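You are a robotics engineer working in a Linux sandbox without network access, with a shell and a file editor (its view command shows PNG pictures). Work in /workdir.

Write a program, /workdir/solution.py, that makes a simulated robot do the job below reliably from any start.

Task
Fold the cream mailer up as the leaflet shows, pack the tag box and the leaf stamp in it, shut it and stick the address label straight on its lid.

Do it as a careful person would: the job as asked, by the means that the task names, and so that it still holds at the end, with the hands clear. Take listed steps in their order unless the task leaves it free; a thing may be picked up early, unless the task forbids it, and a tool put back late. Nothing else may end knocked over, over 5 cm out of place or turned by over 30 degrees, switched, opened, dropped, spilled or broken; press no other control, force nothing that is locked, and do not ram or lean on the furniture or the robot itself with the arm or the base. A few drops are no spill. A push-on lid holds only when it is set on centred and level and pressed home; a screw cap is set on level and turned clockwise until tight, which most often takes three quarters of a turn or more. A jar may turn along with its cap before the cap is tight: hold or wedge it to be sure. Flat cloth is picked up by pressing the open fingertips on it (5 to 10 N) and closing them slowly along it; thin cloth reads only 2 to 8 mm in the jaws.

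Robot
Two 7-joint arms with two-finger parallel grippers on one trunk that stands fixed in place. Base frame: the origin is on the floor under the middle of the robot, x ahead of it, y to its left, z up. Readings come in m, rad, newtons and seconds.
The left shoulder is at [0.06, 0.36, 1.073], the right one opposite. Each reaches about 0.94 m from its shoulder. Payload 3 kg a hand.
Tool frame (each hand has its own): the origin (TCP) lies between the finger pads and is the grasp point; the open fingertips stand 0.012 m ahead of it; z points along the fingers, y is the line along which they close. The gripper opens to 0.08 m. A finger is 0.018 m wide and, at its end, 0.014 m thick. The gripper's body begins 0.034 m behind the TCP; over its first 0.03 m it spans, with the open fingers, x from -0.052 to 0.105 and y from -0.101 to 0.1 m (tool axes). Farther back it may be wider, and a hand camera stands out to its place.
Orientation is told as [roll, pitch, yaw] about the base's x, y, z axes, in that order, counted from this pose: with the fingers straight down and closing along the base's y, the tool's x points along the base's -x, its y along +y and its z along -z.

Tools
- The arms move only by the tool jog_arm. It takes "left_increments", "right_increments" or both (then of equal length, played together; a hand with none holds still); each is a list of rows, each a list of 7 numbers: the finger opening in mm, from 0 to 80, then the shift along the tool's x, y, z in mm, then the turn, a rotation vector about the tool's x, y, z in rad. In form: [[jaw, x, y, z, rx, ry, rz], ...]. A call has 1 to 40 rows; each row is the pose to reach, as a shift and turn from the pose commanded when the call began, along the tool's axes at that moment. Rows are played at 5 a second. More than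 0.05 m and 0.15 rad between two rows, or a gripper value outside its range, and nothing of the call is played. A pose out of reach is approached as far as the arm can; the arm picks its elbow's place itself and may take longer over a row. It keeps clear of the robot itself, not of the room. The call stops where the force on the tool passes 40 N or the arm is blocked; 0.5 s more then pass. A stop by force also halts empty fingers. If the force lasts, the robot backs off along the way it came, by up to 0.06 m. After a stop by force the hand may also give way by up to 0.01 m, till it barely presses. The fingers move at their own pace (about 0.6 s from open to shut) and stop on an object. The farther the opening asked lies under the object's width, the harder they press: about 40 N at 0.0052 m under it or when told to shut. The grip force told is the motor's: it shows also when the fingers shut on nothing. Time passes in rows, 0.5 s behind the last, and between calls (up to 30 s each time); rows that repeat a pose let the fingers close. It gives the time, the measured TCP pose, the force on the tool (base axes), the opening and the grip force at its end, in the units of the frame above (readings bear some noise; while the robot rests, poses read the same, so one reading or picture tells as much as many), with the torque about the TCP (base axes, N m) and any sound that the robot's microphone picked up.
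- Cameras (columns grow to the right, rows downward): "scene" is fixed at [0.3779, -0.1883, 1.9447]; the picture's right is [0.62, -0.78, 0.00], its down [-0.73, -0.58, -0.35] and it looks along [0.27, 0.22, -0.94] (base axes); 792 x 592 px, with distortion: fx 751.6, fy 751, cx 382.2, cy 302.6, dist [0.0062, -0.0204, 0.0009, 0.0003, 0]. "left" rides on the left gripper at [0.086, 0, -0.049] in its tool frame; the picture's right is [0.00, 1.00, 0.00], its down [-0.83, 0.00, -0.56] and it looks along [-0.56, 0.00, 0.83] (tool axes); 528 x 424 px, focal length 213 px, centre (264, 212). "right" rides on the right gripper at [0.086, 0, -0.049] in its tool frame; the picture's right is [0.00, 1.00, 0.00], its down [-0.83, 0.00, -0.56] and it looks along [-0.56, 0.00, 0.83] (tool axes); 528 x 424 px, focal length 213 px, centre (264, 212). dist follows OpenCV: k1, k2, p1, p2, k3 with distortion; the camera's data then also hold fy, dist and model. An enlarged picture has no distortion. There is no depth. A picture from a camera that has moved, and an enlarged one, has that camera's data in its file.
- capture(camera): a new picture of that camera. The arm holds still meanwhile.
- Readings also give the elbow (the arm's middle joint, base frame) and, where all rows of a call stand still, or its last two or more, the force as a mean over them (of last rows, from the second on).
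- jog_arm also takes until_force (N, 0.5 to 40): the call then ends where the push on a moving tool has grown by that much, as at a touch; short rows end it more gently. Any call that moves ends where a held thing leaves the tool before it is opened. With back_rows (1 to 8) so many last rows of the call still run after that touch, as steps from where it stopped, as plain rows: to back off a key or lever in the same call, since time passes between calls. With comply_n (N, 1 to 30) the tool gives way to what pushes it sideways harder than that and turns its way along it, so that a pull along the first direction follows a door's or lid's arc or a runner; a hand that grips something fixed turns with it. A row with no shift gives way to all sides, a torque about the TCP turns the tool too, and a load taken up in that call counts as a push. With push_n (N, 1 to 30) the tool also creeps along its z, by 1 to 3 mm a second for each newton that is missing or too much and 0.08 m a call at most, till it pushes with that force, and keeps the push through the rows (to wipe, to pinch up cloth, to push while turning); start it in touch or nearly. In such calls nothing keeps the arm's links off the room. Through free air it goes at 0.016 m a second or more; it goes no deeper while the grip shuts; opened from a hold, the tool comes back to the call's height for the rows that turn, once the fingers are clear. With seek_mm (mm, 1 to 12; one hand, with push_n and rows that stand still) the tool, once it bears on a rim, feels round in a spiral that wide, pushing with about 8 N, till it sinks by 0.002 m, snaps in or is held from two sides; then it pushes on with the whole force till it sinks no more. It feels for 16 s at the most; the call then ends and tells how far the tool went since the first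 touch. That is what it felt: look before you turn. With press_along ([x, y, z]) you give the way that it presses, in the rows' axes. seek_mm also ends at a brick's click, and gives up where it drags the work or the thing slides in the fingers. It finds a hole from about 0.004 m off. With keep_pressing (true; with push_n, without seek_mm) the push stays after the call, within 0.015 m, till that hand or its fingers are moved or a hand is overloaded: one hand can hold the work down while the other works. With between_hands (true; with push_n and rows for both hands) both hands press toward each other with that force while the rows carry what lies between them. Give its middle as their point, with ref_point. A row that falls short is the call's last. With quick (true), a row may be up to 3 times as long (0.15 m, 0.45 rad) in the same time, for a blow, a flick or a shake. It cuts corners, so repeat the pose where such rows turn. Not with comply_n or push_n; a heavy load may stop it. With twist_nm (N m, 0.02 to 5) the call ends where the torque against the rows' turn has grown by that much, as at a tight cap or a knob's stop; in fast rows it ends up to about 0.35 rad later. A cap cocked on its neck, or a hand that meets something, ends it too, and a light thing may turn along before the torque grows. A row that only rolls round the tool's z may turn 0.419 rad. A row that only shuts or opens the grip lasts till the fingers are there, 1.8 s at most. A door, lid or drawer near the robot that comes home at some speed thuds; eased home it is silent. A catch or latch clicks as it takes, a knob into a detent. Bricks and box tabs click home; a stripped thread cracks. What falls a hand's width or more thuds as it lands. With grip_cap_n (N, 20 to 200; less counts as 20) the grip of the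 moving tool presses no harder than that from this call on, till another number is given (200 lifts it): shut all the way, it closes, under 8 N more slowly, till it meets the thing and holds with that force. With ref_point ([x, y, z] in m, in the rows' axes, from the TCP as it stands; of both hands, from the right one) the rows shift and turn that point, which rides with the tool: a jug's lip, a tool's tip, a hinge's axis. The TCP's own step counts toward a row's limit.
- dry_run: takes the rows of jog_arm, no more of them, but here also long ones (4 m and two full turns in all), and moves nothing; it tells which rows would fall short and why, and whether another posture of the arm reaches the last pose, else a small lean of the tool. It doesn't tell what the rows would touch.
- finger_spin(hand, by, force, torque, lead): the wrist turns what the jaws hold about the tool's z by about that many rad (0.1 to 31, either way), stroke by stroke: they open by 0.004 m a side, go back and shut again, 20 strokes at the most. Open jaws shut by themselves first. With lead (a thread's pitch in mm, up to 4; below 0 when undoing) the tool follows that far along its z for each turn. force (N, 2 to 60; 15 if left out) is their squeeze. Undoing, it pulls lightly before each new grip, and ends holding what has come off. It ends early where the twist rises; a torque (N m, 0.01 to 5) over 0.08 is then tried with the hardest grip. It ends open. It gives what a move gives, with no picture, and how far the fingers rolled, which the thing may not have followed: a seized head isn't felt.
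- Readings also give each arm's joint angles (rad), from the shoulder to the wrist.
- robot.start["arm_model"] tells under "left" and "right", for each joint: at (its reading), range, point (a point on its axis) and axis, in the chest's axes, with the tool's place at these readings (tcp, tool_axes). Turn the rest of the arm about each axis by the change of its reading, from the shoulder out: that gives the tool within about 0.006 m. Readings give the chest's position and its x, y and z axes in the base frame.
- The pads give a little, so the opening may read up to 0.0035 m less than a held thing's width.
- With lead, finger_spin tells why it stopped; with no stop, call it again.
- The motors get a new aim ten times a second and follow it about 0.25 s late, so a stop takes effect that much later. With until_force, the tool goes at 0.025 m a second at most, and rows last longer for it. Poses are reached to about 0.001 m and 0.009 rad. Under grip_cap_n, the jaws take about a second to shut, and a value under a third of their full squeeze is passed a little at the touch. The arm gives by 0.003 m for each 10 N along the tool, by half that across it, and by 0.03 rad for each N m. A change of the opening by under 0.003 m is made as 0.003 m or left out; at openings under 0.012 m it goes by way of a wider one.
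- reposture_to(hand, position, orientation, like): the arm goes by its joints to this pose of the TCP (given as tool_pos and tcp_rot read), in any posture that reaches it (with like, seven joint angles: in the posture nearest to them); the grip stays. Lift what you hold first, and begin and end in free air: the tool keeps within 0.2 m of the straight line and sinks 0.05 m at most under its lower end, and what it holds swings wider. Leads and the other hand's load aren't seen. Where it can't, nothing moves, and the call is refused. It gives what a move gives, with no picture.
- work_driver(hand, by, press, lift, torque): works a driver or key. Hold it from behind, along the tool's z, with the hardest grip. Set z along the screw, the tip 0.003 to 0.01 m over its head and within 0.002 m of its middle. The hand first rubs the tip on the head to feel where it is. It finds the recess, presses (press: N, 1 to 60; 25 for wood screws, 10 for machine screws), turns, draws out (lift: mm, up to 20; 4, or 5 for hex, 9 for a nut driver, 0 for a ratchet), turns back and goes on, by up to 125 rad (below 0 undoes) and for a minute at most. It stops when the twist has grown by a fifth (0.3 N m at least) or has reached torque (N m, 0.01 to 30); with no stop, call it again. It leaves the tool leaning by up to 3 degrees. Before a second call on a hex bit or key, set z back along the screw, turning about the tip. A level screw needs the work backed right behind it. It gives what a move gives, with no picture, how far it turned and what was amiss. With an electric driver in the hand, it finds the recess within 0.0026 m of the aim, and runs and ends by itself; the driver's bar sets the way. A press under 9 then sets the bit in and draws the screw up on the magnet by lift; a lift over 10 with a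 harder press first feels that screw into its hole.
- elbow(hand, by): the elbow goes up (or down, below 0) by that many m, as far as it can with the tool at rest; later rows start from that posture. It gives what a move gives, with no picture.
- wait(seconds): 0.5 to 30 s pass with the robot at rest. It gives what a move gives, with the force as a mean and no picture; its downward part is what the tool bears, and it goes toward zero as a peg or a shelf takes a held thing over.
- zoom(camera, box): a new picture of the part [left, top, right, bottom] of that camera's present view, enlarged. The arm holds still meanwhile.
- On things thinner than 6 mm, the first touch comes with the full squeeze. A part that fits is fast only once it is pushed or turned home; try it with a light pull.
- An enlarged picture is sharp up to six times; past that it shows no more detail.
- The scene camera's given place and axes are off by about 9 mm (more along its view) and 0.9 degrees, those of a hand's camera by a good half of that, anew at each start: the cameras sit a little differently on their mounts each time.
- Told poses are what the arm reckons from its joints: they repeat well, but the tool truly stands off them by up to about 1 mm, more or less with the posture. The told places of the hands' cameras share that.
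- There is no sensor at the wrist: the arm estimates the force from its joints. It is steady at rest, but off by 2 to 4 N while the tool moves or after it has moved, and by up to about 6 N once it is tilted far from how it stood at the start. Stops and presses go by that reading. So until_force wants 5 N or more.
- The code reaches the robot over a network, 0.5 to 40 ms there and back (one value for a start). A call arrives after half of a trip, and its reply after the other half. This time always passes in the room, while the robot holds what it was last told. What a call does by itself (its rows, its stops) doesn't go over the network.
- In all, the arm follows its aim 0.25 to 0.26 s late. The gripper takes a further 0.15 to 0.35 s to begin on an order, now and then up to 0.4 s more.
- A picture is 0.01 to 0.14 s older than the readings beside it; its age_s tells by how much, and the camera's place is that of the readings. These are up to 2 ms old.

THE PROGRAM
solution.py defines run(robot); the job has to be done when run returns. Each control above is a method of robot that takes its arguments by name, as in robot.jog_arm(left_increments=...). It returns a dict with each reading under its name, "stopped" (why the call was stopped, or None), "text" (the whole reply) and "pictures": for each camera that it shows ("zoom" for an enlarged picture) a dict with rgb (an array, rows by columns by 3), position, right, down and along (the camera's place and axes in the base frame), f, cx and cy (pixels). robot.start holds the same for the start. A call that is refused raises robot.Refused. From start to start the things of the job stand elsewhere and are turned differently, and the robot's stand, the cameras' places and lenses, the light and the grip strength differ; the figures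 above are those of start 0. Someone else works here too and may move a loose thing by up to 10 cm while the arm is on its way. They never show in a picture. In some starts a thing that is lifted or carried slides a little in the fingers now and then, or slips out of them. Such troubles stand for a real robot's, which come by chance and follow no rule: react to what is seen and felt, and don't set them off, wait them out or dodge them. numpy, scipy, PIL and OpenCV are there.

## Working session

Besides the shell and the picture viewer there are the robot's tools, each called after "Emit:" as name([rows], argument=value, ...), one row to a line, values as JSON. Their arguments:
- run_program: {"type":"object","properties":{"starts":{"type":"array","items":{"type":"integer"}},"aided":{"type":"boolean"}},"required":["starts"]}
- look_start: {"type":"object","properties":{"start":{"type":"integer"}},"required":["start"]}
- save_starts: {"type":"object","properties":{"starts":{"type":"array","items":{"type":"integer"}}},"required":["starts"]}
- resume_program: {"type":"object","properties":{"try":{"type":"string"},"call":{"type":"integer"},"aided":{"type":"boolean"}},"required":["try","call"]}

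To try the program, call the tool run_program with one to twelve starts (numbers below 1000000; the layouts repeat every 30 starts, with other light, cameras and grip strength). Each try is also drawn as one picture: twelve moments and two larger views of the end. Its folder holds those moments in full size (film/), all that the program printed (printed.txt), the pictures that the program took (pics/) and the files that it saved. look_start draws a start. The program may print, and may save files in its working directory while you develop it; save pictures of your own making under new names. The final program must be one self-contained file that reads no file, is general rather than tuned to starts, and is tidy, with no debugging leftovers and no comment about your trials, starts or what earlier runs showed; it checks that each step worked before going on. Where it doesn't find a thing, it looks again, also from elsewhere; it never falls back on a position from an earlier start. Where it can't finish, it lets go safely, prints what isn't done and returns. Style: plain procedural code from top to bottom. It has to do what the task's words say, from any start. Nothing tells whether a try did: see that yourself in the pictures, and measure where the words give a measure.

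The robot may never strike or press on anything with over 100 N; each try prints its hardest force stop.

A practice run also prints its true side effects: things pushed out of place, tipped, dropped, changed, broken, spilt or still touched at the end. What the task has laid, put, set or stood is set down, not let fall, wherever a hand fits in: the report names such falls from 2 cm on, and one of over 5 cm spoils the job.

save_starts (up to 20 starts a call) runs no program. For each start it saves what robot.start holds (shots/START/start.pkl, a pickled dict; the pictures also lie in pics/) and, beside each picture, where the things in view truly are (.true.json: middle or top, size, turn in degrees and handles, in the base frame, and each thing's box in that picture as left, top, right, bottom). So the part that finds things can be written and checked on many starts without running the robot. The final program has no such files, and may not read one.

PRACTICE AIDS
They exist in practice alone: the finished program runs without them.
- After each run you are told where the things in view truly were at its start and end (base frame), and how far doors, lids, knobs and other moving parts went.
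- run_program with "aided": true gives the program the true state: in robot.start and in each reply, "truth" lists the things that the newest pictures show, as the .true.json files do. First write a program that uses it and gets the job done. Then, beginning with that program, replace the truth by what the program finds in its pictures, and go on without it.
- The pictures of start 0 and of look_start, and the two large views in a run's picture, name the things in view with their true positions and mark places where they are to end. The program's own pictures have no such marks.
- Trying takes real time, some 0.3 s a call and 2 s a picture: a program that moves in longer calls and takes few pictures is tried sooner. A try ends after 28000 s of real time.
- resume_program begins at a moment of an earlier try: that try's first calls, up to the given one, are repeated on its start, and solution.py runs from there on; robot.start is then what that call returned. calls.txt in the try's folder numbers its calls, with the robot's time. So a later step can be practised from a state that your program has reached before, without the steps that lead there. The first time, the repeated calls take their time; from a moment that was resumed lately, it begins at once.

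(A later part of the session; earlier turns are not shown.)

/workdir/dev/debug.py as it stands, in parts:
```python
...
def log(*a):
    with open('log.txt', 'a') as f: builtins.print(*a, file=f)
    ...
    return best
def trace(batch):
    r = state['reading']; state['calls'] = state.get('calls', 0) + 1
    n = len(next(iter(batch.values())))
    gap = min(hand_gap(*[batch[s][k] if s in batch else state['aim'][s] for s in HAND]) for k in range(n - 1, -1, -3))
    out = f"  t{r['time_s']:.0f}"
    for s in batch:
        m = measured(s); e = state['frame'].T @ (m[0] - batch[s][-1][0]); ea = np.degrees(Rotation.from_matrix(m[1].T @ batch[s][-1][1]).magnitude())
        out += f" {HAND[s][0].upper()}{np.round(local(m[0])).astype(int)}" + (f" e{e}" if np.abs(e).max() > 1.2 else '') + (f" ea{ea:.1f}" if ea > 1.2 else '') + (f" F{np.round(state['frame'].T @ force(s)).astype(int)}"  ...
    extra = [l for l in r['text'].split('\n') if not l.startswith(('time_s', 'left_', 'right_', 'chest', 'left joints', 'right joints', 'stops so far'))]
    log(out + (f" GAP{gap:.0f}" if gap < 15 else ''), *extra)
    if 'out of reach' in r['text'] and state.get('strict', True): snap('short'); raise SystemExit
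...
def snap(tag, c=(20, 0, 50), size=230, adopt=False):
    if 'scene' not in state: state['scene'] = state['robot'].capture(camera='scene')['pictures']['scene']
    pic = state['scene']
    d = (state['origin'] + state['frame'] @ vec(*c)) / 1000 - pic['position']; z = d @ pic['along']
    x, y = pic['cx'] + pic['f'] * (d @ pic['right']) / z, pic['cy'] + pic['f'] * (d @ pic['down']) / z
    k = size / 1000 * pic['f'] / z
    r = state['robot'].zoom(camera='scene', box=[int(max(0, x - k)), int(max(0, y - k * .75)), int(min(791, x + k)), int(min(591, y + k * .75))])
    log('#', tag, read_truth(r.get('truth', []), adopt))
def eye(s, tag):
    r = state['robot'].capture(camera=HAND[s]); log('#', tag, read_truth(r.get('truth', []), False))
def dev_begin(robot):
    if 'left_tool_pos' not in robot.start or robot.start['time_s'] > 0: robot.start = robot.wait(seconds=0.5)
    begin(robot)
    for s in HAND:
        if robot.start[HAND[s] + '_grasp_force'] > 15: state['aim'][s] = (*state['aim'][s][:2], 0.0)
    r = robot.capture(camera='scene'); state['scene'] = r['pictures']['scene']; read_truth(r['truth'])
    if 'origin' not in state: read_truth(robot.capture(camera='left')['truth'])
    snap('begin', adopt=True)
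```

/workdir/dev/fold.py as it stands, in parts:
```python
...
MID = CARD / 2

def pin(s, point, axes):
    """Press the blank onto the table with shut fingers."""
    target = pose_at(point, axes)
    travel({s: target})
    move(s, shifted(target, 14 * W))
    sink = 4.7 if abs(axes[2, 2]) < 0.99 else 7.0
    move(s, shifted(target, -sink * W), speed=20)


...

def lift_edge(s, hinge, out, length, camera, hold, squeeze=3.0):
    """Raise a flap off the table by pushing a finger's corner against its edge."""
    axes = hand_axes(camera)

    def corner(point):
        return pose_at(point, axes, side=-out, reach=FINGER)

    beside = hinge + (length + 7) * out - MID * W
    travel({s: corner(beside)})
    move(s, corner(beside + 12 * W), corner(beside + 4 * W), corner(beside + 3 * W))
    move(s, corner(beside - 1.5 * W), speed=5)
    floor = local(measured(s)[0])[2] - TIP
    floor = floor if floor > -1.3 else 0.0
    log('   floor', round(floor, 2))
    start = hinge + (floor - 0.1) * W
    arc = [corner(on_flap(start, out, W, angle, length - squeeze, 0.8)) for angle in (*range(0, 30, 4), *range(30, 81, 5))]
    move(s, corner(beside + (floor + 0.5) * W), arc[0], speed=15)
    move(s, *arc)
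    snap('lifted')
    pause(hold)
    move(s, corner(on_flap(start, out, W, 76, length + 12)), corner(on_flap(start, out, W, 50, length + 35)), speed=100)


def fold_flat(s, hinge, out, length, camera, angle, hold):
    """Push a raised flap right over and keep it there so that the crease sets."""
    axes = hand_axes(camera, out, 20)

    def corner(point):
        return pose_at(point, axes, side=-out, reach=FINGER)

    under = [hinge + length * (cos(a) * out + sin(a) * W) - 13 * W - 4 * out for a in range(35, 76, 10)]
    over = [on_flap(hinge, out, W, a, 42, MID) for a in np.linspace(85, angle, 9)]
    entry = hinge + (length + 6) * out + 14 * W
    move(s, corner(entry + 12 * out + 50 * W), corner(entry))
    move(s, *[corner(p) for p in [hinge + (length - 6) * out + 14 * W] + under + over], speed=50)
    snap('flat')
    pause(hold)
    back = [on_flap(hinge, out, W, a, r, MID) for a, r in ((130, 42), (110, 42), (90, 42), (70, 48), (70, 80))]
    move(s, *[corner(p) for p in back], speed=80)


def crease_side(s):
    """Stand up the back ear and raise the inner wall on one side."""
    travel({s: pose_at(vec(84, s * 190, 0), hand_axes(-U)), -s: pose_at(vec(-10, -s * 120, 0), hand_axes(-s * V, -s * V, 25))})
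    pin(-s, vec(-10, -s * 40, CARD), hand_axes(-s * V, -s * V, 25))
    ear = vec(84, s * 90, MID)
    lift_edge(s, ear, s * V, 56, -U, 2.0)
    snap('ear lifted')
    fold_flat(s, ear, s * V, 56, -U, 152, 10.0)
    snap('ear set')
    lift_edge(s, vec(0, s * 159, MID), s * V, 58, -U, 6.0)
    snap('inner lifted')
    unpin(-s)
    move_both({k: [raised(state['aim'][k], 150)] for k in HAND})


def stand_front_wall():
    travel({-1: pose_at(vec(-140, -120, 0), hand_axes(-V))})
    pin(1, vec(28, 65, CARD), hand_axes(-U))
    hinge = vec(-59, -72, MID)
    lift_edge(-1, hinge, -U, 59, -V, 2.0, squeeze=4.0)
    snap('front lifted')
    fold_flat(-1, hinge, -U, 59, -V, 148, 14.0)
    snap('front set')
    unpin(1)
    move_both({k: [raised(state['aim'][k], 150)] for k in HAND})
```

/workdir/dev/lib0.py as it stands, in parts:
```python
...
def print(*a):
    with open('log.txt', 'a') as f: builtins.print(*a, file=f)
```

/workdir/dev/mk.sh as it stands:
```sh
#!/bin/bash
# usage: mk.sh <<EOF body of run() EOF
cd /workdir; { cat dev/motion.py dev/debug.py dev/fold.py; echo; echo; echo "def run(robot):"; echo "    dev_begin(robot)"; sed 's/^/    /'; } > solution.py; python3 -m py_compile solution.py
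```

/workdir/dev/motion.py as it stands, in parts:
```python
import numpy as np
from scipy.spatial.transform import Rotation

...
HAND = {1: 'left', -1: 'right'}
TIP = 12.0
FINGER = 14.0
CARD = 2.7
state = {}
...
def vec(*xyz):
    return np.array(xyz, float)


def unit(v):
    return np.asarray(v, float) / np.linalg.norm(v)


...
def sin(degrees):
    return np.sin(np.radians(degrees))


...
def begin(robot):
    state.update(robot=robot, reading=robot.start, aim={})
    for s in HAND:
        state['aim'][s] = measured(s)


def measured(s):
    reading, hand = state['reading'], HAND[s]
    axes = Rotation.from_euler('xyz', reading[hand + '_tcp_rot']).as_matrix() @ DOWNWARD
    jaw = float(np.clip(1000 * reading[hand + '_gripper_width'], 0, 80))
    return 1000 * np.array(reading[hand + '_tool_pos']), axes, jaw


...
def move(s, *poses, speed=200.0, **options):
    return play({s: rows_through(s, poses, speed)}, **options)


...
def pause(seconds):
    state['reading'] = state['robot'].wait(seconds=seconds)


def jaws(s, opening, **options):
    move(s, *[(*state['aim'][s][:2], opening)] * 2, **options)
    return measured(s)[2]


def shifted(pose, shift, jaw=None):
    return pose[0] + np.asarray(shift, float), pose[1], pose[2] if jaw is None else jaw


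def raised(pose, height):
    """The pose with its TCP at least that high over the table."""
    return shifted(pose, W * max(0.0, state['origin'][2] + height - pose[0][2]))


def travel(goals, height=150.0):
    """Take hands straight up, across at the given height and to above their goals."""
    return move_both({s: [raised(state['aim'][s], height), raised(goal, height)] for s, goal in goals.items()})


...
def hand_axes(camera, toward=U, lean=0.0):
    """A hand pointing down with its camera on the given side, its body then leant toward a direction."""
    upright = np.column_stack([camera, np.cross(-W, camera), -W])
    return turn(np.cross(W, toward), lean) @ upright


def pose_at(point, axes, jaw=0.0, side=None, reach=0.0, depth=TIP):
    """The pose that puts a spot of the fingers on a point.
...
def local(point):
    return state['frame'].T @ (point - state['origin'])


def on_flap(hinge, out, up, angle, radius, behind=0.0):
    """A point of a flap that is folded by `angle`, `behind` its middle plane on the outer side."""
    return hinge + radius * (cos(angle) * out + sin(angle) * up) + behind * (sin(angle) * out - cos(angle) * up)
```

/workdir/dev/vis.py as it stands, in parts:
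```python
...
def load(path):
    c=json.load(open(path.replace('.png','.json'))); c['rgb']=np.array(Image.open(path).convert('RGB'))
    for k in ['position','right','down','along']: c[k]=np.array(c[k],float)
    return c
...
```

```bash
cd /workdir; cat > dev/kin.py <<'E'


# ---------------------------------------------------------------- arm postures

def arm_points(s, joints):
    """Points on the seven joint axes, then the TCP and the tool's axes, for given joint angles."""
    model = state['arms'][HAND[s]]
    spin, shift, points = np.eye(3), np.zeros(3), []
    for angle, rest, point, axis in zip(joints, model['at'], model['point'], model['axis']):
        point = 1000 * np.array(point)
        points.append(spin @ point + shift)
        step = Rotation.from_rotvec(unit(axis) * (angle - rest)).as_matrix()
        spin, shift = spin @ step, spin @ (point - step @ point) + shift
    points.append(spin @ (1000 * np.array(model['tcp'])) + shift)
    origin, chest = state['chest']
    return np.array(points) @ chest.T + origin, chest @ spin @ np.array(model['tool_axes']).T


def posture_for(s, pose, swivel=10.0):
    """Joint angles that reach a pose with the elbow up and swung outward by about `swivel` degrees."""
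    limits = np.array(state['arms'][HAND[s]]['range'])

    def misfit(joints):
        points, axes = arm_points(s, joints)
        along = unit(points[4] - points[0])
        outward = s * unit(np.cross(W, along))
        elbow = points[3] - points[0]
        swung = np.degrees(np.arctan2(elbow @ outward, elbow @ (s * np.cross(along, outward))))
        twist = Rotation.from_matrix(axes.T @ pose[1]).as_rotvec()
        return np.r_[points[7] - pose[0], 300 * twist, 0.1 * (swung - swivel), 0.3 * joints[[0, 2, 4]]]

    fits = [least_squares(misfit, [0.2, 0.4, 0.0, 2.0, 0.0, 0.7, roll], bounds=(limits[:, 0] + 0.1, limits[:, 1] - 0.1), max_nfev=40) for roll in (0.0, -2.0)]
    return min(fits, key=lambda fit: fit.cost).x
E
python3 - <<'E'
import pickle,time,numpy as np
from scipy.optimize import least_squares
exec(open('dev/motion.py').read()); exec(open('dev/kin.py').read())
np.set_printoptions(precision=2,suppress=True,linewidth=160)
st=pickle.load(open('shots/2/start.pkl','rb'))
state['arms']=st['arm_model']; state['chest']=(1000*np.array(st['chest position']),np.array(st['chest axes']).T)
print(arm_points(1,[0.436, 0.417, -0.113, 2.466, 0.154, 0.255, 0.183]))
print(arm_points(-1,[0.281, 0.738, 0.469, 2.114, 0.471, 0.094, -1.438]))
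for o in [(510,133,740),(560,270,740),(440,150,740)]:
  state['origin']=vec(*o); state['frame']=np.eye(3); print(o)
  for s in (1,-1):
    for name,p in [('hold',pose_at(vec(0,s*40,3),hand_axes(s*V,s*V,25))),('ear',pose_at(vec(84,s*70,20),hand_axes(-U,s*V,20))),('front',pose_at(vec(-130,s*70,0),hand_axes(s*V))),('front20',pose_at(vec(-130,s*70,0),hand_axes(s*V,-U,20)))]:
      for sw in (0,20):
        t=time.time(); q=posture_for(s,p,sw); P,A=arm_points(s,q)
        print(s,name,sw,q,'elbow',P[3].round(),'wrist',P[4].round(),'err',np.linalg.norm(P[7]-p[0]).round(1),round(time.time()-t,2))
E
```

```text
(array([[  59.86,  360.12, 1073.  ],
       [  59.86,  360.12, 1073.  ],
       [ 175.87,  306.15, 1361.93],
       [ 247.76,  282.95, 1328.71],
       [ 421.97,  239.74,  979.38],
       [ 421.97,  239.74,  979.38],
       [ 509.59,  224.08,  873.26],
       [ 510.65,  224.45,  773.27]]), array([[-1.  ,  0.  ,  0.01],
       [ 0.  ,  1.  ,  0.  ],
       [-0.01,  0.  , -1.  ]]))
(array([[  60.14, -359.88, 1073.  ],
       [  60.14, -359.88, 1073.  ],
       [ 264.35, -300.81, 1306.78],
       [ 306.37, -249.84, 1257.24],
       [ 412.49,  -44.43,  939.77],
       [ 412.49,  -44.43,  939.77],
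       [ 500.5 ,   11.41,  848.48],
       [ 501.36,   53.71,  757.87]]), array([[ 0.  , -1.  ,  0.01],
       [-0.91, -0.  ,  0.42],
       [-0.42, -0.01, -0.91]]))
(510, 133, 740)
1 hold 0 [ 0.36  0.5   0.01  2.33  1.25  0.42 -2.39] elbow [ 270.  280. 1310.] wrist [450. 207. 969.] err 0.0 0.13
1 hold 20 [-0.3   0.61  0.62  2.41  0.65  0.15 -2.  ] elbow [ 299.  384. 1294.] wrist [430. 232. 957.] err 0.0 0.15
1 ear 0 [ 0.25  0.56  0.01  2.15  0.81  0.47 -0.49] elbow [ 291.  300. 1296.] wrist [516. 239. 980.] err 0.0 0.06
1 ear 20 [-0.37  0.66  0.56  2.21  0.04  0.32  0.05] elbow [ 309.  410. 1279.] wrist [506. 282. 964.] err 0.0 0.15
1 front 0 [ 0.33  0.35  0.02  2.77 -0.44  0.02 -0.78] elbow [ 235.  299. 1341.] wrist [318. 266. 959.] err 0.0 0.16
1 front 20 [-0.52  0.52  0.69  2.65 -1.34  0.33 -0.14] elbow [ 269.  420. 1316.] wrist [368. 290. 959.] err 0.0 0.15
1 front20 0 [ 0.34  0.38  0.03  2.58 -2.4   0.2   1.18] elbow [ 242.  294. 1336.] wrist [381. 237. 974.] err 0.0 0.1
1 front20 20 [-0.49  0.5   0.73  2.67 -2.19  0.46  0.73] elbow [ 267.  408. 1321.] wrist [360. 269. 966.] err 0.0 0.11
-1 hold 0 [ 0.79  0.74  0.01  1.92  1.09  0.33 -1.79] elbow [ 251. -164. 1252.] wrist [424.  17. 949.] err 0.0 0.13
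-1 hold 20 [ 0.29  0.81  0.47  2.02  0.2   0.12 -1.18] elbow [ 318. -244. 1237.] wrist [429. -30. 927.] err 0.0 0.11
-1 ear 0 [0.65 0.78 0.01 1.77 0.66 0.45 0.07] elbow [ 284. -190. 1239.] wrist [506. -18. 964.] err 0.0 0.09
-1 ear 20 [ 0.2   0.86  0.46  1.81 -0.09  0.36  0.56] elbow [ 335. -268. 1224.] wrist [519. -56. 950.] err 0.0 0.14
-1 front 0 [ 0.91  0.57  0.01  2.24 -0.02  0.33 -0.64] elbow [ 206. -170. 1295.] wrist [328.  -8. 959.] err 0.0 0.12
-1 front 20 [ 0.29  0.68  0.55  2.19 -0.8   0.48 -0.1 ] elbow [ 291. -245. 1274.] wrist [371. -25. 959.] err 0.0 0.14
-1 front20 0 [ 0.88  0.57  0.    2.24 -1.19  0.29  0.46] elbow [ 212. -174. 1294.] wrist [342. -16. 959.] err 0.0 0.07
-1 front20 20 [ 0.34  0.67  0.56  2.21 -1.49  0.57  0.57] elbow [ 283. -236. 1277.] wrist [349. -11. 962.] err 0.0 0.13
(560, 270, 740)
1 hold 0 [ 0.03  0.54  0.01  2.25  0.96  0.54 -2.41] elbow [ 293.  352. 1302.] wrist [501. 343. 969.] err 0.0 0.12
1 hold 20 [-0.61  0.64  0.58  2.32  0.31  0.33 -1.98] elbow [ 286.  462. 1286.] wrist [479. 371. 956.] err 0.0 0.13
1 ear 0 [-0.02  0.63  0.    2.01  0.64  0.61 -0.57] elbow [ 313.  366. 1279.] wrist [570. 370. 982.] err 0.0 0.08
1 ear 20 [-0.57  0.72  0.53  2.04  0.02  0.5  -0.16] elbow [ 303.  466. 1263.] wrist [557. 402. 971.] err 0.0 0.14
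1 front 0 [ 0.11  0.36 -0.02  2.75  0.16  0.03 -1.64] elbow [ 247.  341. 1340.] wrist [342. 334. 959.] err 0.0 0.16
1 front 20 [-0.89  0.52  0.68  2.62 -1.29  0.33 -0.58] elbow [ 235.  494. 1314.] wrist [382. 414. 959.] err 0.0 0.15
1 front20 0 [-0.26  0.43  0.2   2.5  -2.76  0.13  1.1 ] elbow [ 261.  396. 1328.] wrist [429. 380. 973.] err 0.0 0.13
1 front20 20 [-0.9   0.54  0.68  2.59 -2.38  0.31  0.45] elbow [ 236.  498. 1311.] wrist [391. 419. 959.] err 0.0 0.11
-1 hold 0 [ 0.85  1.04  0.01  1.38  0.65  0.47 -1.27] elbow [ 268. -125. 1163.] wrist [476. 114. 930.] err 0.0 0.11
-1 hold 20 [ 0.53  1.08  0.39  1.42 -0.    0.39 -0.9 ] elbow [ 316. -174. 1153.] wrist [491.  88. 918.] err 0.0 0.08
-1 ear 0 [0.73 1.16 0.   1.08 0.4  0.71 0.45] elbow [ 301. -146. 1125.] wrist [565.  89. 953.] err 0.0 0.1
-1 ear 20 [ 0.49  1.19  0.37  1.09 -0.09  0.68  0.66] elbow [ 330. -181. 1118.] wrist [575.  74. 947.] err 0.0 0.09
-1 front 0 [ 0.98  0.84  0.    1.67 -0.01  0.63 -0.58] elbow [ 221. -118. 1222.] wrist [382. 126. 959.] err 0.0 0.1
-1 front 20 [ 0.6   0.91  0.44  1.65 -0.54  0.7  -0.27] elbow [ 286. -165. 1206.] wrist [407. 115. 959.] err 0.0 0.09
-1 front20 0 [ 1.    0.81  0.    1.77 -0.7   0.46  0.06] elbow [ 214. -118. 1230.] wrist [360. 112. 948.] err 0.0 0.08
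-1 front20 20 [ 0.62  0.89  0.44  1.73 -1.14  0.67  0.26] elbow [ 278. -161. 1214.] wrist [376. 115. 954.] err 0.0 0.12
(440, 150, 740)
1 hold 0 [ 0.4   0.41  0.01  2.51  1.48  0.39 -2.6 ] elbow [ 245.  281. 1330.] wrist [395. 214. 973.] err 0.0 0.11
1 hold 20 [-0.34  0.53  0.71  2.56  1.13  0.09 -2.41] elbow [ 279.  381. 1314.] wrist [382. 223. 969.] err 0.0 0.12
1 ear 0 [ 0.27  0.45  0.01  2.37  1.    0.39 -0.66] elbow [ 263.  302. 1322.] wrist [455. 244. 984.] err 0.0 0.08
1 ear 20 [-0.39  0.53  0.59  2.45  0.3   0.2  -0.17] elbow [ 281.  402. 1310.] wrist [437. 281. 971.] err 0.1 0.14
1 front 0 [ 0.21  0.34 -0.    2.8  -1.49 -0.    0.12] elbow [ 240.  323. 1343.] wrist [321. 307. 959.] err 0.0 0.1
1 front 20 [-0.62  0.48  0.74  2.8  -1.64  0.31  0.13] elbow [ 254.  431. 1326.] wrist [321. 307. 959.] err 0.0 0.16
1 front20 0 [ 0.41  0.3   0.04  2.76 -2.53  0.28  1.4 ] elbow [ 215.  288. 1351.] wrist [317. 235. 975.] err 0.0 0.09
1 front20 20 [-0.39  0.38  0.69  2.82 -2.36  0.46  1.01] elbow [ 243.  378. 1343.] wrist [305. 267. 971.] err 0.1 0.11
-1 hold 0 [ 0.92  0.68  0.01  2.03  1.29  0.26 -1.87] elbow [ 218. -149. 1267.] wrist [356.  41. 953.] err 0.0 0.12
-1 hold 20 [ 0.34  0.77  0.5   2.17  0.13 -0.01 -1.03] elbow [ 303. -231. 1250.] wrist [365. -24. 922.] err 0.0 0.12
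-1 ear 0 [0.76 0.7  0.01 1.95 0.78 0.35 0.04] elbow [ 253. -177. 1263.] wrist [436.   2. 965.] err 0.0 0.09
-1 ear 20 [ 0.22  0.78  0.49  2.   -0.17  0.24  0.7 ] elbow [ 320. -262. 1246.] wrist [457. -48. 946.] err 0.0 0.16
-1 front 0 [ 1.04  0.53  0.01  2.33 -0.02  0.29 -0.5 ] elbow [ 176. -161. 1304.] wrist [268.   3. 959.] err 0.0 0.09
-1 front 20 [ 0.38  0.65  0.57  2.26 -0.86  0.45  0.08] elbow [ 273. -227. 1282.] wrist [317.  -8. 959.] err 0.0 0.14
-1 front20 0 [ 1.03  0.53  0.    2.29 -1.18  0.32  0.59] elbow [ 180. -161. 1303.] wrist [281.   7. 963.] err 0.0 0.07
-1 front20 20 [ 0.45  0.64  0.58  2.27 -1.47  0.61  0.7 ] elbow [ 260. -213. 1285.] wrist [288.  13. 965.] err 0.0 0.13
```

```bash
cd /workdir; python3 - <<'E'
p='dev/motion.py'; s=open(p).read()
s=s.replace("from scipy.spatial","from scipy.optimize import least_squares\nfrom scipy.spatial")
s=s.replace("""    state.update(robot=robot, reading=robot.start, aim={})
""","""    state.update(robot=robot, reading=robot.start, aim={})
    state['arms'] = robot.start['arm_model']
    state['chest'] = 1000 * np.array(robot.start['chest position']), np.array(robot.start['chest axes']).T
""")
s=s.replace("""def jaws(s,""","""def elbow_up(s):
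    state['reading'] = state['robot'].elbow(hand=HAND[s], by=0.1)
    trace({s: [state['aim'][s]]})


def jaws(s,""")
open(p,'w').write(s)
p='dev/debug.py'; s=open(p).read()
s=s.replace("""    extra = [""","""    if state.get('arm_log'): out += arm_text()
    extra = [""")
s=s.replace("def trace(batch):","""def arm_text():
    pts = {}; out = ''
    for s in HAND:
        q = state['reading'][HAND[s] + '_joint angles']; p, A = arm_points(s, q)
        along = unit(p[4] - p[0]); outward = s * unit(np.cross(W, along)); el = p[3] - p[0]
        out += f" sw{np.degrees(np.arctan2(el @ outward, el @ (s * np.cross(along, outward)))):.0f}/{q[4]:.1f},{q[5]:.1f},{q[6]:.1f}"
        k = np.linspace(0, 1, 15)[:, None]; pts[s] = np.vstack([a + k * (b - a) for a, b in ((p[2], p[3]), (p[3], p[4]), (p[4], p[6] - 107 * A[:, 2]), (p[6] - 107 * A[:, 2], p[6]))])
    d = np.linalg.norm(pts[1][:, None] - pts[-1][None], axis=2); i, j = np.unravel_index(d.argmin(), d.shape)
    return out + f" arms{d.min():.0f}({i / 15:.1f},{j / 15:.1f})"
def trace(batch):""")
s=s.replace("""    if 'left_tool_pos' not in robot.start or robot.start['time_s'] > 0: robot.start = robot.wait(seconds=0.5)
""","""    if 'arm_model' not in robot.start: robot.start = dict(robot.wait(seconds=0.5), arm_model=ARM_MODEL)
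""")
import pickle
s+="ARM_MODEL = "+repr(pickle.load(open('shots/2/start.pkl','rb'))['arm_model'])+"\n"
open(p,'w').write(s)
p='dev/fold.py'; s=open(p).read()
s=s.replace("""def pin(s, point, axes):
    \"\"\"Press the blank onto the table with shut fingers.\"\"\"
    target = pose_at(point, axes)
    travel({s: target})
""","""def pin(s, point, axes):
    \"\"\"Press the blank onto the table with both fingertips.\"\"\"
    target = pose_at(point, axes, 60)
    travel({s: target})
    elbow_up(s)
""")
a=s.index("    beside = hinge"); b=s.index("    snap('lifted')")
s=s[:a]+"""    beside = hinge + (length + 7) * out - MID * W
    travel({s: corner(beside)})
    elbow_up(s)
    move(s, corner(beside + 12 * W), corner(beside + 4 * W), corner(beside + 3 * W))
    move(s, corner(beside - 1.5 * W), speed=5)
    floor = local(measured(s)[0])[2] - TIP
    floor = floor if floor > -1.3 else 0.0
    skim = (floor + 0.4) * W
    move(s, corner(beside + skim), corner(beside + skim - 11.5 * out), speed=12)
    slack = (local(measured(s)[0]) - hinge) @ out - FINGER - length
    log('   floor', round(floor, 2), 'slack', round(slack, 2))
    start = hinge + slack * out + (floor - 0.2) * W
    move(s, *[corner(on_flap(start, out, W, angle, length - squeeze, 0.8)) for angle in (*range(0, 30, 4), *range(30, 81, 5))])
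"""+s[b:]
s=s.replace("squeeze=3.0","squeeze=3.5").replace("squeeze=4.0","squeeze=4.5").replace("vec(-10, -s * 40, CARD)","vec(-10, -s * 40, CARD)")
s=s.replace("pin(1, vec(28, 65, CARD), hand_axes(-U))","pin(1, vec(28, 45, CARD), hand_axes(-U))") if False else s
s=s.replace("def pin(s, point, axes):","def pin(s, point, axes, jaw=60):").replace("pose_at(point, axes, 60)","pose_at(point, axes, jaw)").replace("pin(1, vec(28, 65, CARD), hand_axes(-U))","pin(1, vec(28, 65, CARD), hand_axes(-U), 26)")
open(p,'w').write(s)
E
sed -i 's#dev/motion.py dev/debug.py#dev/motion.py dev/kin.py dev/debug.py#' dev/mk.sh
dev/mk.sh <<'E'
state['arm_log']=True
crease_side(1)
snap('L', adopt=True)
crease_side(-1)
snap('R', adopt=True)
stand_front_wall()
snap('F', adopt=True)
E
```

```text
(no output)
```

Emit:
run_program(starts=[2], aided=true)

```text
start 2: the program ran to its end; ended at 6 s after 6 calls; force stops 0; side effects: none; picture: runs/023_start2/film.png
truly, at the start (base frame, m): cream mailer middle [0.508, 0.133, 0.741], turned -90.0 degrees; tag box middle [0.445, -0.241, 0.757], turned 5.0 degrees; cream mailer inside top [0.512, 0.133, 0.743], turned -90.0 degrees; leaf stamp middle [0.454, -0.341, 0.758], turned -81.0 degrees; address label middle [0.58, -0.279, 0.824], turned -85.0 degrees; label feeder middle [0.63, -0.275, 0.786], turned -85.0 degrees; brown project board middle [0.544, -0.283, 0.744], turned -85.0 degrees; cream mailer right outer wall middle [0.508, 0.01, 0.741], turned to -0.0 degrees (shut 90.0, open 0.0); cream mailer back wall middle [0.597, 0.132, 0.741], turned to -0.0 degrees (shut 90.0, open 0.0); cream mailer front wall middle [0.42, 0.133, 0.741], turned to 0.0 degrees (shut 90.0, open 0.0); cream mailer right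 wall top middle [0.508, -0.023, 0.741], turned to 0.0 degrees (shut 90.0, open 0.0); cream mailer right back ear middle [0.595, 0.016, 0.741], turned to 0.0 degrees (shut 90.0, open 0.0); cream mailer right front ear middle [0.421, 0.017, 0.741], turned to -0.0 degrees (shut 90.0, open 0.0); cream mailer right inner wall middle [0.508, -0.055, 0.741], turned to 0.0 degrees (shut 90.0, open 0.0); cream mailer left outer wall middle [0.509, 0.256, 0.741], turned to -0.0 degrees (shut 90.0, open 0.0); cream mailer lid middle [0.684, 0.132, 0.741], turned to -0.0 degrees (shut 90.0, open 0.0)
truly, at the end (base frame, m): cream mailer middle [0.508, 0.133, 0.741], turned -90.0 degrees; tag box middle [0.445, -0.241, 0.757], turned 5.0 degrees; cream mailer inside top [0.512, 0.133, 0.743], turned -90.0 degrees; address label middle [0.58, -0.279, 0.824], turned -85.0 degrees; cream mailer left back ear middle [0.596, 0.249, 0.741], turned to 0.0 degrees (shut 90.0, open 0.0); cream mailer right outer wall middle [0.508, 0.01, 0.741], turned to -0.0 degrees (shut 90.0, open 0.0); cream mailer left inner wall middle [0.509, 0.321, 0.741], turned to 0.0 degrees (shut 90.0, open 0.0); cream mailer left wall top middle [0.509, 0.289, 0.741], turned to 0.0 degrees (shut 90.0, open 0.0); cream mailer front wall middle [0.42, 0.133, 0.741], turned to 0.0 degrees (shut 90.0, open 0.0); cream mailer right front ear middle [0.421, 0.017, 0.741], turned to -0.0 degrees (shut 90.0, open 0.0); cream mailer left outer wall middle [0.509, 0.256, 0.741], turned to -0.0 degrees (shut 90.0, open 0.0); cream mailer back wall middle [0.597, 0.132, 0.741], turned to -0.0 degrees (shut 90.0, open 0.0); cream mailer right wall top middle [0.508, -0.023, 0.741], turned to 0.0 degrees (shut 90.0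, open 0.0); cream mailer right back ear middle [0.595, 0.016, 0.741], turned to 0.0 degrees (shut 90.0, open 0.0); cream mailer left lid wing middle [0.685, 0.236, 0.741], turned to 0.0 degrees (shut 90.0, open 0.0); cream mailer right inner wall middle [0.508, -0.055, 0.741], turned to 0.0 degrees (shut 90.0, open 0.0)
truly, parts that move: cream mailer right outer wall turns from 90 (shut) to 0 (open) degrees: -0 at the start, -0 to -0 on the way, -0 at the end; cream mailer back wall turns from 90 (shut) to 0 (open) degrees: -0 at the start, -0 to -0 on the way, -0 at the end; cream mailer front wall turns from 90 (shut) to 0 (open) degrees: 0 at the start, 0 to 0 on the way, 0 at the end; cream mailer right wall top turns from 90 (shut) to 0 (open) degrees: 0 at the start, 0 to 0 on the way, 0 at the end; cream mailer right back ear turns from 90 (shut) to 0 (open) degrees: 0 at the start, 0 to 0 on the way, 0 at the end; cream mailer right front ear turns from 90 (shut) to 0 (open) degrees: -0 at the start, -0 to -0 on the way, -0 at the end; cream mailer right inner wall turns from 90 (shut) to 0 (open) degrees: 0 at the start, 0 to 0 on the way, 0 at the end; cream mailer left outer wall turns from 90 (shut) to 0 (open) degrees: -0 at the start, -0 to -0 on the way, -0 at the end
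```

```bash
cd /workdir; cat runs/023*/log.txt | cut -c1-200
```

```text
# begin d[0. 0.] dyaw 0.0 z0 tilt 0 
  t3 L[ 84 190 150] R[ -10 -125  150] sw-1/0.0,0.6,0.0 sw7/0.6,0.4,-1.5 arms369(3.9,3.9)
  t5 R[-10 -46 150] j60.1 sw-1/0.0,0.6,0.0 sw9/0.5,0.4,-1.3 arms293(3.9,3.9)
  t6 R[-10 -45 150] j60.1 sw-1/0.0,0.6,0.0 sw9/0.5,0.4,-1.3 arms293(3.9,3.9) right hand out of reach, approached as far as the arm can: row 1
# short d[0. 0.] dyaw 0.0 z0 tilt 0 
```

```bash
cd /workdir; sed -i '/^    elbow_up(s)$/d' dev/fold.py
dev/mk.sh <<'E'
state['arm_log']=True
crease_side(1)
snap('L', adopt=True)
crease_side(-1)
snap('R', adopt=True)
stand_front_wall()
snap('F', adopt=True)
E
```

```text
(no output)
```

Emit:
run_program(starts=[2], aided=true)

```text
start 2: the program ran to its end; ended at 134 s after 70 calls; force stops 0; side effects: order box is still touched; picture: runs/024_start2/film.png
truly, at the start (base frame, m): cream mailer middle [0.508, 0.133, 0.741], turned -90.0 degrees; tag box middle [0.445, -0.241, 0.757], turned 5.0 degrees; cream mailer inside top [0.512, 0.133, 0.743], turned -90.0 degrees; leaf stamp middle [0.454, -0.341, 0.758], turned -81.0 degrees; address label middle [0.58, -0.279, 0.824], turned -85.0 degrees; label feeder middle [0.63, -0.275, 0.786], turned -85.0 degrees; brown project board middle [0.544, -0.283, 0.744], turned -85.0 degrees; cream mailer right outer wall middle [0.508, 0.01, 0.741], turned to -0.0 degrees (shut 90.0, open 0.0); cream mailer back wall middle [0.597, 0.132, 0.741], turned to -0.0 degrees (shut 90.0, open 0.0); cream mailer front wall middle [0.42, 0.133, 0.741], turned to 0.0 degrees (shut 90.0, open 0.0); cream mailer right wall top middle [0.508, -0.023, 0.741], turned to 0.0 degrees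 (shut 90.0, open 0.0); cream mailer right back ear middle [0.595, 0.016, 0.741], turned to 0.0 degrees (shut 90.0, open 0.0); cream mailer right front ear middle [0.421, 0.017, 0.741], turned to -0.0 degrees (shut 90.0, open 0.0); cream mailer right inner wall middle [0.508, -0.055, 0.741], turned to 0.0 degrees (shut 90.0, open 0.0); cream mailer left outer wall middle [0.509, 0.256, 0.741], turned to -0.0 degrees (shut 90.0, open 0.0); cream mailer lid middle [0.684, 0.132, 0.741], turned to -0.0 degrees (shut 90.0, open 0.0)
truly, at the end (base frame, m): cream mailer middle [0.51, 0.133, 0.741], turned -90.0 degrees; tag box middle [0.445, -0.241, 0.757], turned 5.0 degrees; cream mailer inside top [0.514, 0.133, 0.743], turned -90.0 degrees; address label middle [0.58, -0.279, 0.824], turned -85.0 degrees; cream mailer left back ear middle [0.598, 0.222, 0.768], turned to 90.6 degrees (shut 90.0, open 0.0); cream mailer left outer wall middle [0.511, 0.256, 0.742], turned to 0.0 degrees (shut 90.0, open 0.0); cream mailer back wall middle [0.599, 0.133, 0.741], turned to 0.0 degrees (shut 90.0, open 0.0); cream mailer left wall top middle [0.511, 0.289, 0.742], turned to 1.5 degrees (shut 90.0, open 0.0); cream mailer left inner wall middle [0.511, 0.314, 0.761], turned to 39.1 degrees (shut 90.0, open 0.0); cream mailer left front ear middle [0.423, 0.249, 0.742], turned to 0.0 degrees (shut 90.0, open 0.0); cream mailer front wall middle [0.422, 0.133, 0.742], turned to 0.0 degrees (shut 90.0, open 0.0); cream mailer left lid wing middle [0.687, 0.236, 0.742], turned to 0.0 degrees (shut 90.0, open 0.0); cream mailer lid middle [0.686, 0.133, 0.742], turned to -0.0 degrees (shut 90.0, open 0.0); cream mailer right front ear middle [0.423, 0.017, 0.742], turned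 to 0.0 degrees (shut 90.0, open 0.0); cream mailer right back ear middle [0.597, 0.043, 0.768], turned to 90.0 degrees (shut 90.0, open 0.0); cream mailer right outer wall middle [0.51, 0.01, 0.742], turned to 0.0 degrees (shut 90.0, open 0.0)
truly, parts that move: cream mailer right outer wall turns from 90 (shut) to 0 (open) degrees: -0 at the start, -0.1 to -0 on the way, 0 at the end; cream mailer back wall turns from 90 (shut) to 0 (open) degrees: -0 at the start, -0 to -0 on the way, 0 at the end; cream mailer front wall turns from 90 (shut) to 0 (open) degrees: 0 at the start, 0 to 0 on the way, 0 at the end; cream mailer right wall top turns from 90 (shut) to 0 (open) degrees: 0 at the start, 0 to 8.1 on the way, 1.1 at the end; cream mailer right back ear turns from 90 (shut) to 0 (open) degrees: 0 at the start, 0 to 151.7 on the way, 90 at the end; cream mailer right front ear turns from 90 (shut) to 0 (open) degrees: -0 at the start, -0 to -0 on the way, 0 at the end; cream mailer right inner wall turns from 90 (shut) to 0 (open) degrees: 0 at the start, 0 to 74.5 on the way, 41.2 at the end; cream mailer left outer wall turns from 90 (shut) to 0 (open) degrees: -0 at the start, -0.1 to 0.2 on the way, 0 at the end
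```

```bash
cd /workdir; cat runs/024*/log.txt | cut -c1-200
```

```text
# begin d[0. 0.] dyaw 0.0 z0 tilt 0 
  t3 L[ 84 190 150] R[ -10 -125  150] sw-1/0.0,0.6,0.0 sw7/0.6,0.4,-1.5 arms369(3.9,3.9)
  t5 R[-10 -46 150] j60.1 sw-1/0.0,0.6,0.0 sw9/0.5,0.4,-1.3 arms293(3.9,3.9)
  t6 R[-10 -45  28] j60.1 sw-1/0.0,0.6,0.0 sw16/0.5,0.1,-1.4 arms321(3.9,3.9)
  t8 R[ -9 -45  17] e[ 0.6 -0.2  8.4] F[-4 -2 20] j60.1 sw-1/0.0,0.6,0.0 sw17/0.5,0.1,-1.4 arms325(3.9,3.8)
  t9 L[ 84 167 150] sw-1/0.0,0.6,0.1 sw17/0.5,0.1,-1.4 arms305(3.9,3.7)
  t10 L[ 84 167  16] sw-2/0.1,0.3,0.1 sw17/0.5,0.1,-1.4 arms271(3.9,3.9)
  t12 L[ 84 167  13] e[-0.3  0.1  2.1] F[-1  1  4] sw-2/0.1,0.3,0.1 sw17/0.5,0.1,-1.4 arms271(3.9,3.9)
  t14 L[ 84 158  13] e[-0.4  2.1  0.2] F[ 0  7 -1] sw-2/0.1,0.3,0.1 sw17/0.5,0.1,-1.4 arms263(3.9,3.9)
   floor 0.6 slack -2.4
  t18 L[ 84 111  68] e[ 0.4 -0.4  2.5] F[0 3 4] sw-2/0.1,0.5,0.2 sw17/0.5,0.1,-1.4 arms228(3.9,3.9)
# lifted d[1. 0.] dyaw -0.6 z0 tilt 0 Lbe=81
  t22 L[ 83 159  84] sw-2/0.1,0.5,0.1 sw17/0.5,0.1,-1.4 arms274(3.9,3.9)
# ear lifted d[1. 0.] dyaw -0.3 z0 tilt 0 Lbe=43
  t24 L[ 84 169  22] sw8/0.6,0.4,-0.5 sw17/0.5,0.1,-1.4 arms306(3.9,3.9)
  t27 L[84 70 29] sw9/0.6,0.4,-0.3 sw17/0.5,0.1,-1.4 arms214(3.9,3.9)
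# flat d[1. 0.] dyaw -0.3 z0 tilt 0 Lbe=152
  t40 L[ 83 136  82] sw6/0.5,0.5,-0.4 sw17/0.5,0.1,-1.4 arms283(3.9,3.9)
# ear set d[1. 0.] dyaw -0.3 z0 tilt 0 Lbe=91
  t42 L[  0 238 150] sw0/-0.0,0.5,-0.0 sw17/0.5,0.1,-1.4 arms356(3.9,3.9)
  t44 L[  0 238  15] sw1/-0.1,0.2,0.0 sw17/0.5,0.1,-1.4 arms326(3.9,3.9)
  t45 L[  0 238  13] e[-0.1  0.1  2.1] F[-4  3  7] sw1/-0.1,0.2,0.0 sw17/0.5,0.1,-1.4 arms327(3.9,3.9)
  t47 L[  0 229  14] e[0.4 2.9 0.6] F[2 8 1] sw1/-0.1,0.2,0.0 sw17/0.5,0.1,-1.4 arms317(3.9,3.9)
   floor 0.6 slack -1.6
  t51 L[  0 183  70] e[-0.1  1.   3.2] F[-2  4  6] sw1/-0.1,0.3,0.1 sw17/0.5,0.1,-1.4 arms278(3.9,3.9)
# lifted d[1. 0.] dyaw -0.3 z0 tilt 0 Lbe=91 Li=70 Lt=9
  t59 L[  0 231  85] sw1/-0.0,0.4,0.0 sw17/0.5,0.1,-1.4 arms328(3.9,3.9)
# inner lifted d[2. 0.] dyaw -0.3 z0 tilt 0 Li=39
  t60 R[-10 -46  23] j60.1 sw1/-0.0,0.4,0.0 sw16/0.5,0.1,-1.4 arms326(3.9,3.9)
  t62 L[  0 232 150] R[-10 -45 150] j60.1 sw0/-0.0,0.5,-0.0 sw9/0.5,0.4,-1.3 arms320(3.9,3.9)
# L d[1. 0.] dyaw -0.3 z0 tilt 0 Li=39
  t65 R[  85 -190  150] L[-10 125 150] sw1/0.8,0.6,-2.1 sw-8/0.2,0.8,0.4 arms369(3.9,3.9)
  t66 L[-10  45 150] j60.1 sw1/0.8,0.5,-2.0 sw-8/0.2,0.8,0.4 arms294(3.9,3.9)
  t68 L[-10  45  28] j60.1 sw8/1.1,0.3,-2.3 sw-8/0.2,0.8,0.4 arms315(1.9,3.9)
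  t69 L[-10  45  18] e[ 0.1 -0.   8.7] F[-6 -1 26] j60.1 sw9/1.1,0.3,-2.3 sw-8/0.2,0.8,0.4 arms314(1.9,3.9)
  t70 R[  84 -168  150] sw9/1.1,0.3,-2.3 sw-8/0.2,0.8,0.4 arms295(1.9,3.9)
  t72 R[  84 -168   15] sw9/1.1,0.3,-2.3 sw-8/0.3,0.5,0.4 arms271(3.9,3.9)
  t73 R[  84 -167   12] e[-0.1 -0.4  1.9] F[1 1 4] sw9/1.1,0.3,-2.3 sw-8/0.3,0.5,0.4 arms271(3.9,3.9)
  t75 R[  84 -158   13] e[ 0.4 -2.6  0.1] sw9/1.1,0.3,-2.3 sw-8/0.3,0.6,0.4 arms262(3.9,3.9)
   floor 0.4 slack -1.95
  t80 R[  85 -112   67] e[ 0.6 -0.3  2.3] F[ 2 -1  5] sw9/1.1,0.3,-2.3 sw-8/0.2,0.7,0.5 arms228(3.9,3.9)
# lifted d[1. 0.] dyaw 0.3 z0 tilt 0 Lbe=91 Rbe=80
  t83 R[  85 -161   83] sw9/1.1,0.3,-2.3 sw-8/0.2,0.7,0.4 arms276(3.9,3.9)
# ear lifted d[1. 0.] dyaw 0.3 z0 tilt 0 Lbe=91 Li=39 Rbe=42
  t85 R[  84 -170   22] sw9/1.1,0.3,-2.3 sw4/0.7,0.4,-0.1 arms306(3.9,3.9)
  t89 R[ 84 -71  29] sw9/1.1,0.3,-2.3 sw5/0.5,0.4,0.2 arms214(3.9,3.9)
# flat d[1. 0.] dyaw 0.3 z0 tilt 0 Lbe=91 Rbe=152
  t102 R[  84 -137   82] sw9/1.1,0.3,-2.3 sw4/0.5,0.4,0.1 arms283(3.9,3.9)
# ear set d[1. 0.] dyaw 0.3 z0 tilt 0 Lbe=91 Rbe=90
  t104 R[   0 -238  150] sw9/1.1,0.3,-2.3 sw-1/0.0,0.6,0.5 arms325(1.9,3.9)
  t106 R[   1 -239   15] F[2 3 3] sw9/1.1,0.3,-2.3 sw-2/0.1,0.3,0.5 arms325(3.9,3.9)
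  t108 R[   1 -238   12] e[ 0.6 -0.2  2. ] F[2 3 6] sw9/1.1,0.3,-2.3 sw-2/0.1,0.3,0.5 arms326(3.9,3.9)
  t109 R[   1 -229   13] e[ 0.5 -2.2  0.1] F[ 1 -4  2] sw9/1.1,0.3,-2.3 sw-2/0.1,0.3,0.5 arms316(1.9,2.9)
   floor 0.5 slack -2.3
  t114 R[   1 -181   70] e[ 1.  -0.1  2.8] F[-1 -1  8] sw9/1.1,0.3,-2.3 sw-2/0.1,0.5,0.6 arms271(1.9,3.4)
# lifted d[1. 0.] dyaw -0.0 z0 tilt 0 Lbe=91 Rbe=90 Ri=73 Rt=8
  t122 R[   1 -230   85] sw9/1.1,0.3,-2.3 sw-2/0.1,0.5,0.5 arms318(1.9,3.5)
# inner lifted d[1. 0.] dyaw -0.0 z0 tilt 0 Lbe=91 Li=39 Ri=41
  t122 L[-10  45  24] j60.1 sw9/1.1,0.3,-2.3 sw-2/0.1,0.5,0.5 arms319(1.9,3.5)
  t124 L[-11  45 150] j60.1 R[   1 -231  150] sw1/0.8,0.5,-2.0 sw-1/0.0,0.6,0.5 arms318(3.9,3.9)
# R d[1. 0.] dyaw -0.0 z0 tilt 0 Lbe=91 Li=39 Ri=41
  t127 R[-139 -120  149] e[ 1.4  0.2 -0.6] sw1/0.8,0.5,-2.0 sw2/-0.1,0.6,-0.7 arms226(1.9,3.1)
  t130 L[ 27  65 150] j26.0 sw-0/0.0,0.6,0.3 sw2/-0.1,0.6,-0.6 arms227(1.9,2.9)
  t132 L[28 65 29] j26.0 sw-0/0.0,0.3,0.3 sw2/-0.1,0.6,-0.6 arms227(1.9,3.9)
  t133 L[29 65 16] e[ 0.7 -0.1  7.8] F[-5  4 20] j26.0 sw-0/0.0,0.3,0.3 sw2/-0.1,0.6,-0.6 arms228(1.9,3.9)
  t134 R[-138  -75  149] e[ 0.5 -3.4 -1. ] sw-0/0.0,0.3,0.3 sw3/-0.1,0.6,-0.6 arms185(1.8,3.7) right hand out of reach, approached as far as the arm can: row 3 (row 3: the arm would meet the other arm
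# short d[0. 0.] dyaw 0.3 z0 tilt 0 Lbe=91 Li=39 Rbe=90
```

```bash
cd /workdir; grep -n zoom runs/024*/calls.txt | tail -4; python3 - <<'E'
p='dev/fold.py'; s=open(p).read()
s=s.replace("def fold_flat(s, hinge, out, length, camera, angle, hold):","def fold_flat(s, hinge, out, length, camera, lean, angle, hold):").replace("hand_axes(camera, out, 20)","hand_axes(camera, out, lean)")
s=s.replace("fold_flat(s, ear, s * V, 56, -U, 152, 10.0)","fold_flat(s, ear, s * V, 56, -U, 20, 152, 10.0)").replace("fold_flat(-1, hinge, -U, 59, -V, 148, 14.0)","fold_flat(-1, hinge, -U, 59, -V, 0, 148, 14.0)")
s=s.replace("pin(1, vec(28, 65, CARD), hand_axes(-U), 26)","pin(1, vec(26, 50, CARD), hand_axes(-U, vec(1, 1.8, 0), 20), 0)")
s=s.replace("""    target = pose_at(point, axes, jaw)
    travel({s: target})
    move(s, shifted(target, 14 * W))
    sink = 4.7 if abs(axes[2, 2]) < 0.99 else 7.0
    move(s, shifted(target, -sink * W), speed=20)
""","""    lowest = 7 * abs(axes[2, 0]) + (FINGER + jaw / 2) * abs(axes[2, 1])
    target = pose_at(point + lowest * W, axes, jaw)
    travel({s: target})
    move(s, shifted(target, 12 * W), shifted(target, 6 * W))
    move(s, shifted(target, -7.5 * W), speed=15)
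""")
s+='''

def grip_front_wall(s):
    """Hold the front wall upright near one end."""
    grip = pose_at(vec(-59, s * 62, 36), hand_axes(s * V, s * V, 15), 40)
    travel({s: grip})
    move(s, grip)
    return jaws(s, 0)


def let_go(s, opening=30, back=50):
    jaws(s, opening)
    move(s, shifted(state['aim'][s], -back * state['aim'][s][1][:, 2]))


def fold_front_ear(s):
    """Sweep a front ear round with the rear finger and pinch it against the front wall."""
    axes = hand_axes(s * V, s * V, 10)
    hinge = vec(-59, s * 90, 20)

    def sweep(angle, jaw, radius=36):
        spot = on_flap(hinge, s * V, U, angle, radius, MID)
        along = 9 * np.clip((angle - 75) / 15, -1, 1) if angle < 135 else 9
        across = FINGER * np.clip((105 - angle) / 30, 0, 1)
        return pose_at(spot + s * V * 9 * np.clip(angle / 10, 0, 1), axes, jaw, side=U, reach=jaw / 2 + across)

    start = shifted(sweep(0, 70), state['frame'] @ (-12 * U))
    travel({s: start})
    move(s, start)
    move(s, *[sweep(a, 70) for a in range(0, 111, 10)])
    snap('ear 110')
    move(s, *[sweep(a, 36 * sin(a) + 12 + (150 - a) * 0.55) for a in range(120, 151, 10)])
    snap('ear 150')
    pause(10)
    move(s, *[sweep(a, 70) for a in (150, 135, 120, 105, 90, 75)])
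    move(s, raised(state['aim'][s], 150))
'''
open(p,'w').write(s)
E
dev/mk.sh <<'E'
state['arm_log']=True
stand_front_wall()
snap('F', adopt=True)
for s in (-1,1):
    travel({s: pose_at(vec(-60, s*150, 0), hand_axes(s*V))})
    log(grip_front_wall(-s))
    fold_front_ear(s)
    snap('ear')
    let_go(-s)
    snap('free', adopt=True)
E
```

```text
58:58 113.6 s zoom
61:61 121.5 s zoom
64:64 123.9 s zoom
70:70 134.4 s zoom
```

```bash
cd /workdir; python3 - <<'E'
p='dev/fold.py'; s=open(p).read()
a=s.index("def fold_front_ear")
s=s[:a]+'''def fold_front_ear(s):
    """Sweep a front ear round until it nearly lies on the front wall, and let the crease set."""
    axes = hand_axes(s * V, s * V, 10)
    hinge = vec(-59, s * 90, 33)

    def sweep(angle, radius):
        corner = on_flap(hinge, s * V, U, angle, radius, MID) + 8.5 * s * V
        return pose_at(corner, axes, side=U if angle <= 90 else -U, reach=FINGER)

    start = shifted(sweep(0, 32), state['frame'] @ (-14 * U))
    path = [sweep(a, 32 + a / 5) for a in range(0, 91, 10)] + [sweep(a, 24 + (a - 90) / 4.5) for a in (*range(100, 150, 10), 152)]
    travel({s: start})
    move(s, start)
    move(s, *path, speed=60)
    snap('ear flat')
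    pause(10)
    move(s, *path[:6:-1], raised(path[7], 150), speed=100)
'''
open(p,'w').write(s)
E
dev/mk.sh <<'E'
state['arm_log']=True
stand_front_wall()
snap('F', adopt=True)
for s in (-1,1):
    travel({s: pose_at(vec(-60, s*150, 0), hand_axes(s*V))})
    log(grip_front_wall(-s))
    fold_front_ear(s)
    snap('ear')
    let_go(-s)
    snap('free', adopt=True)
E
```

```text
(no output)
```

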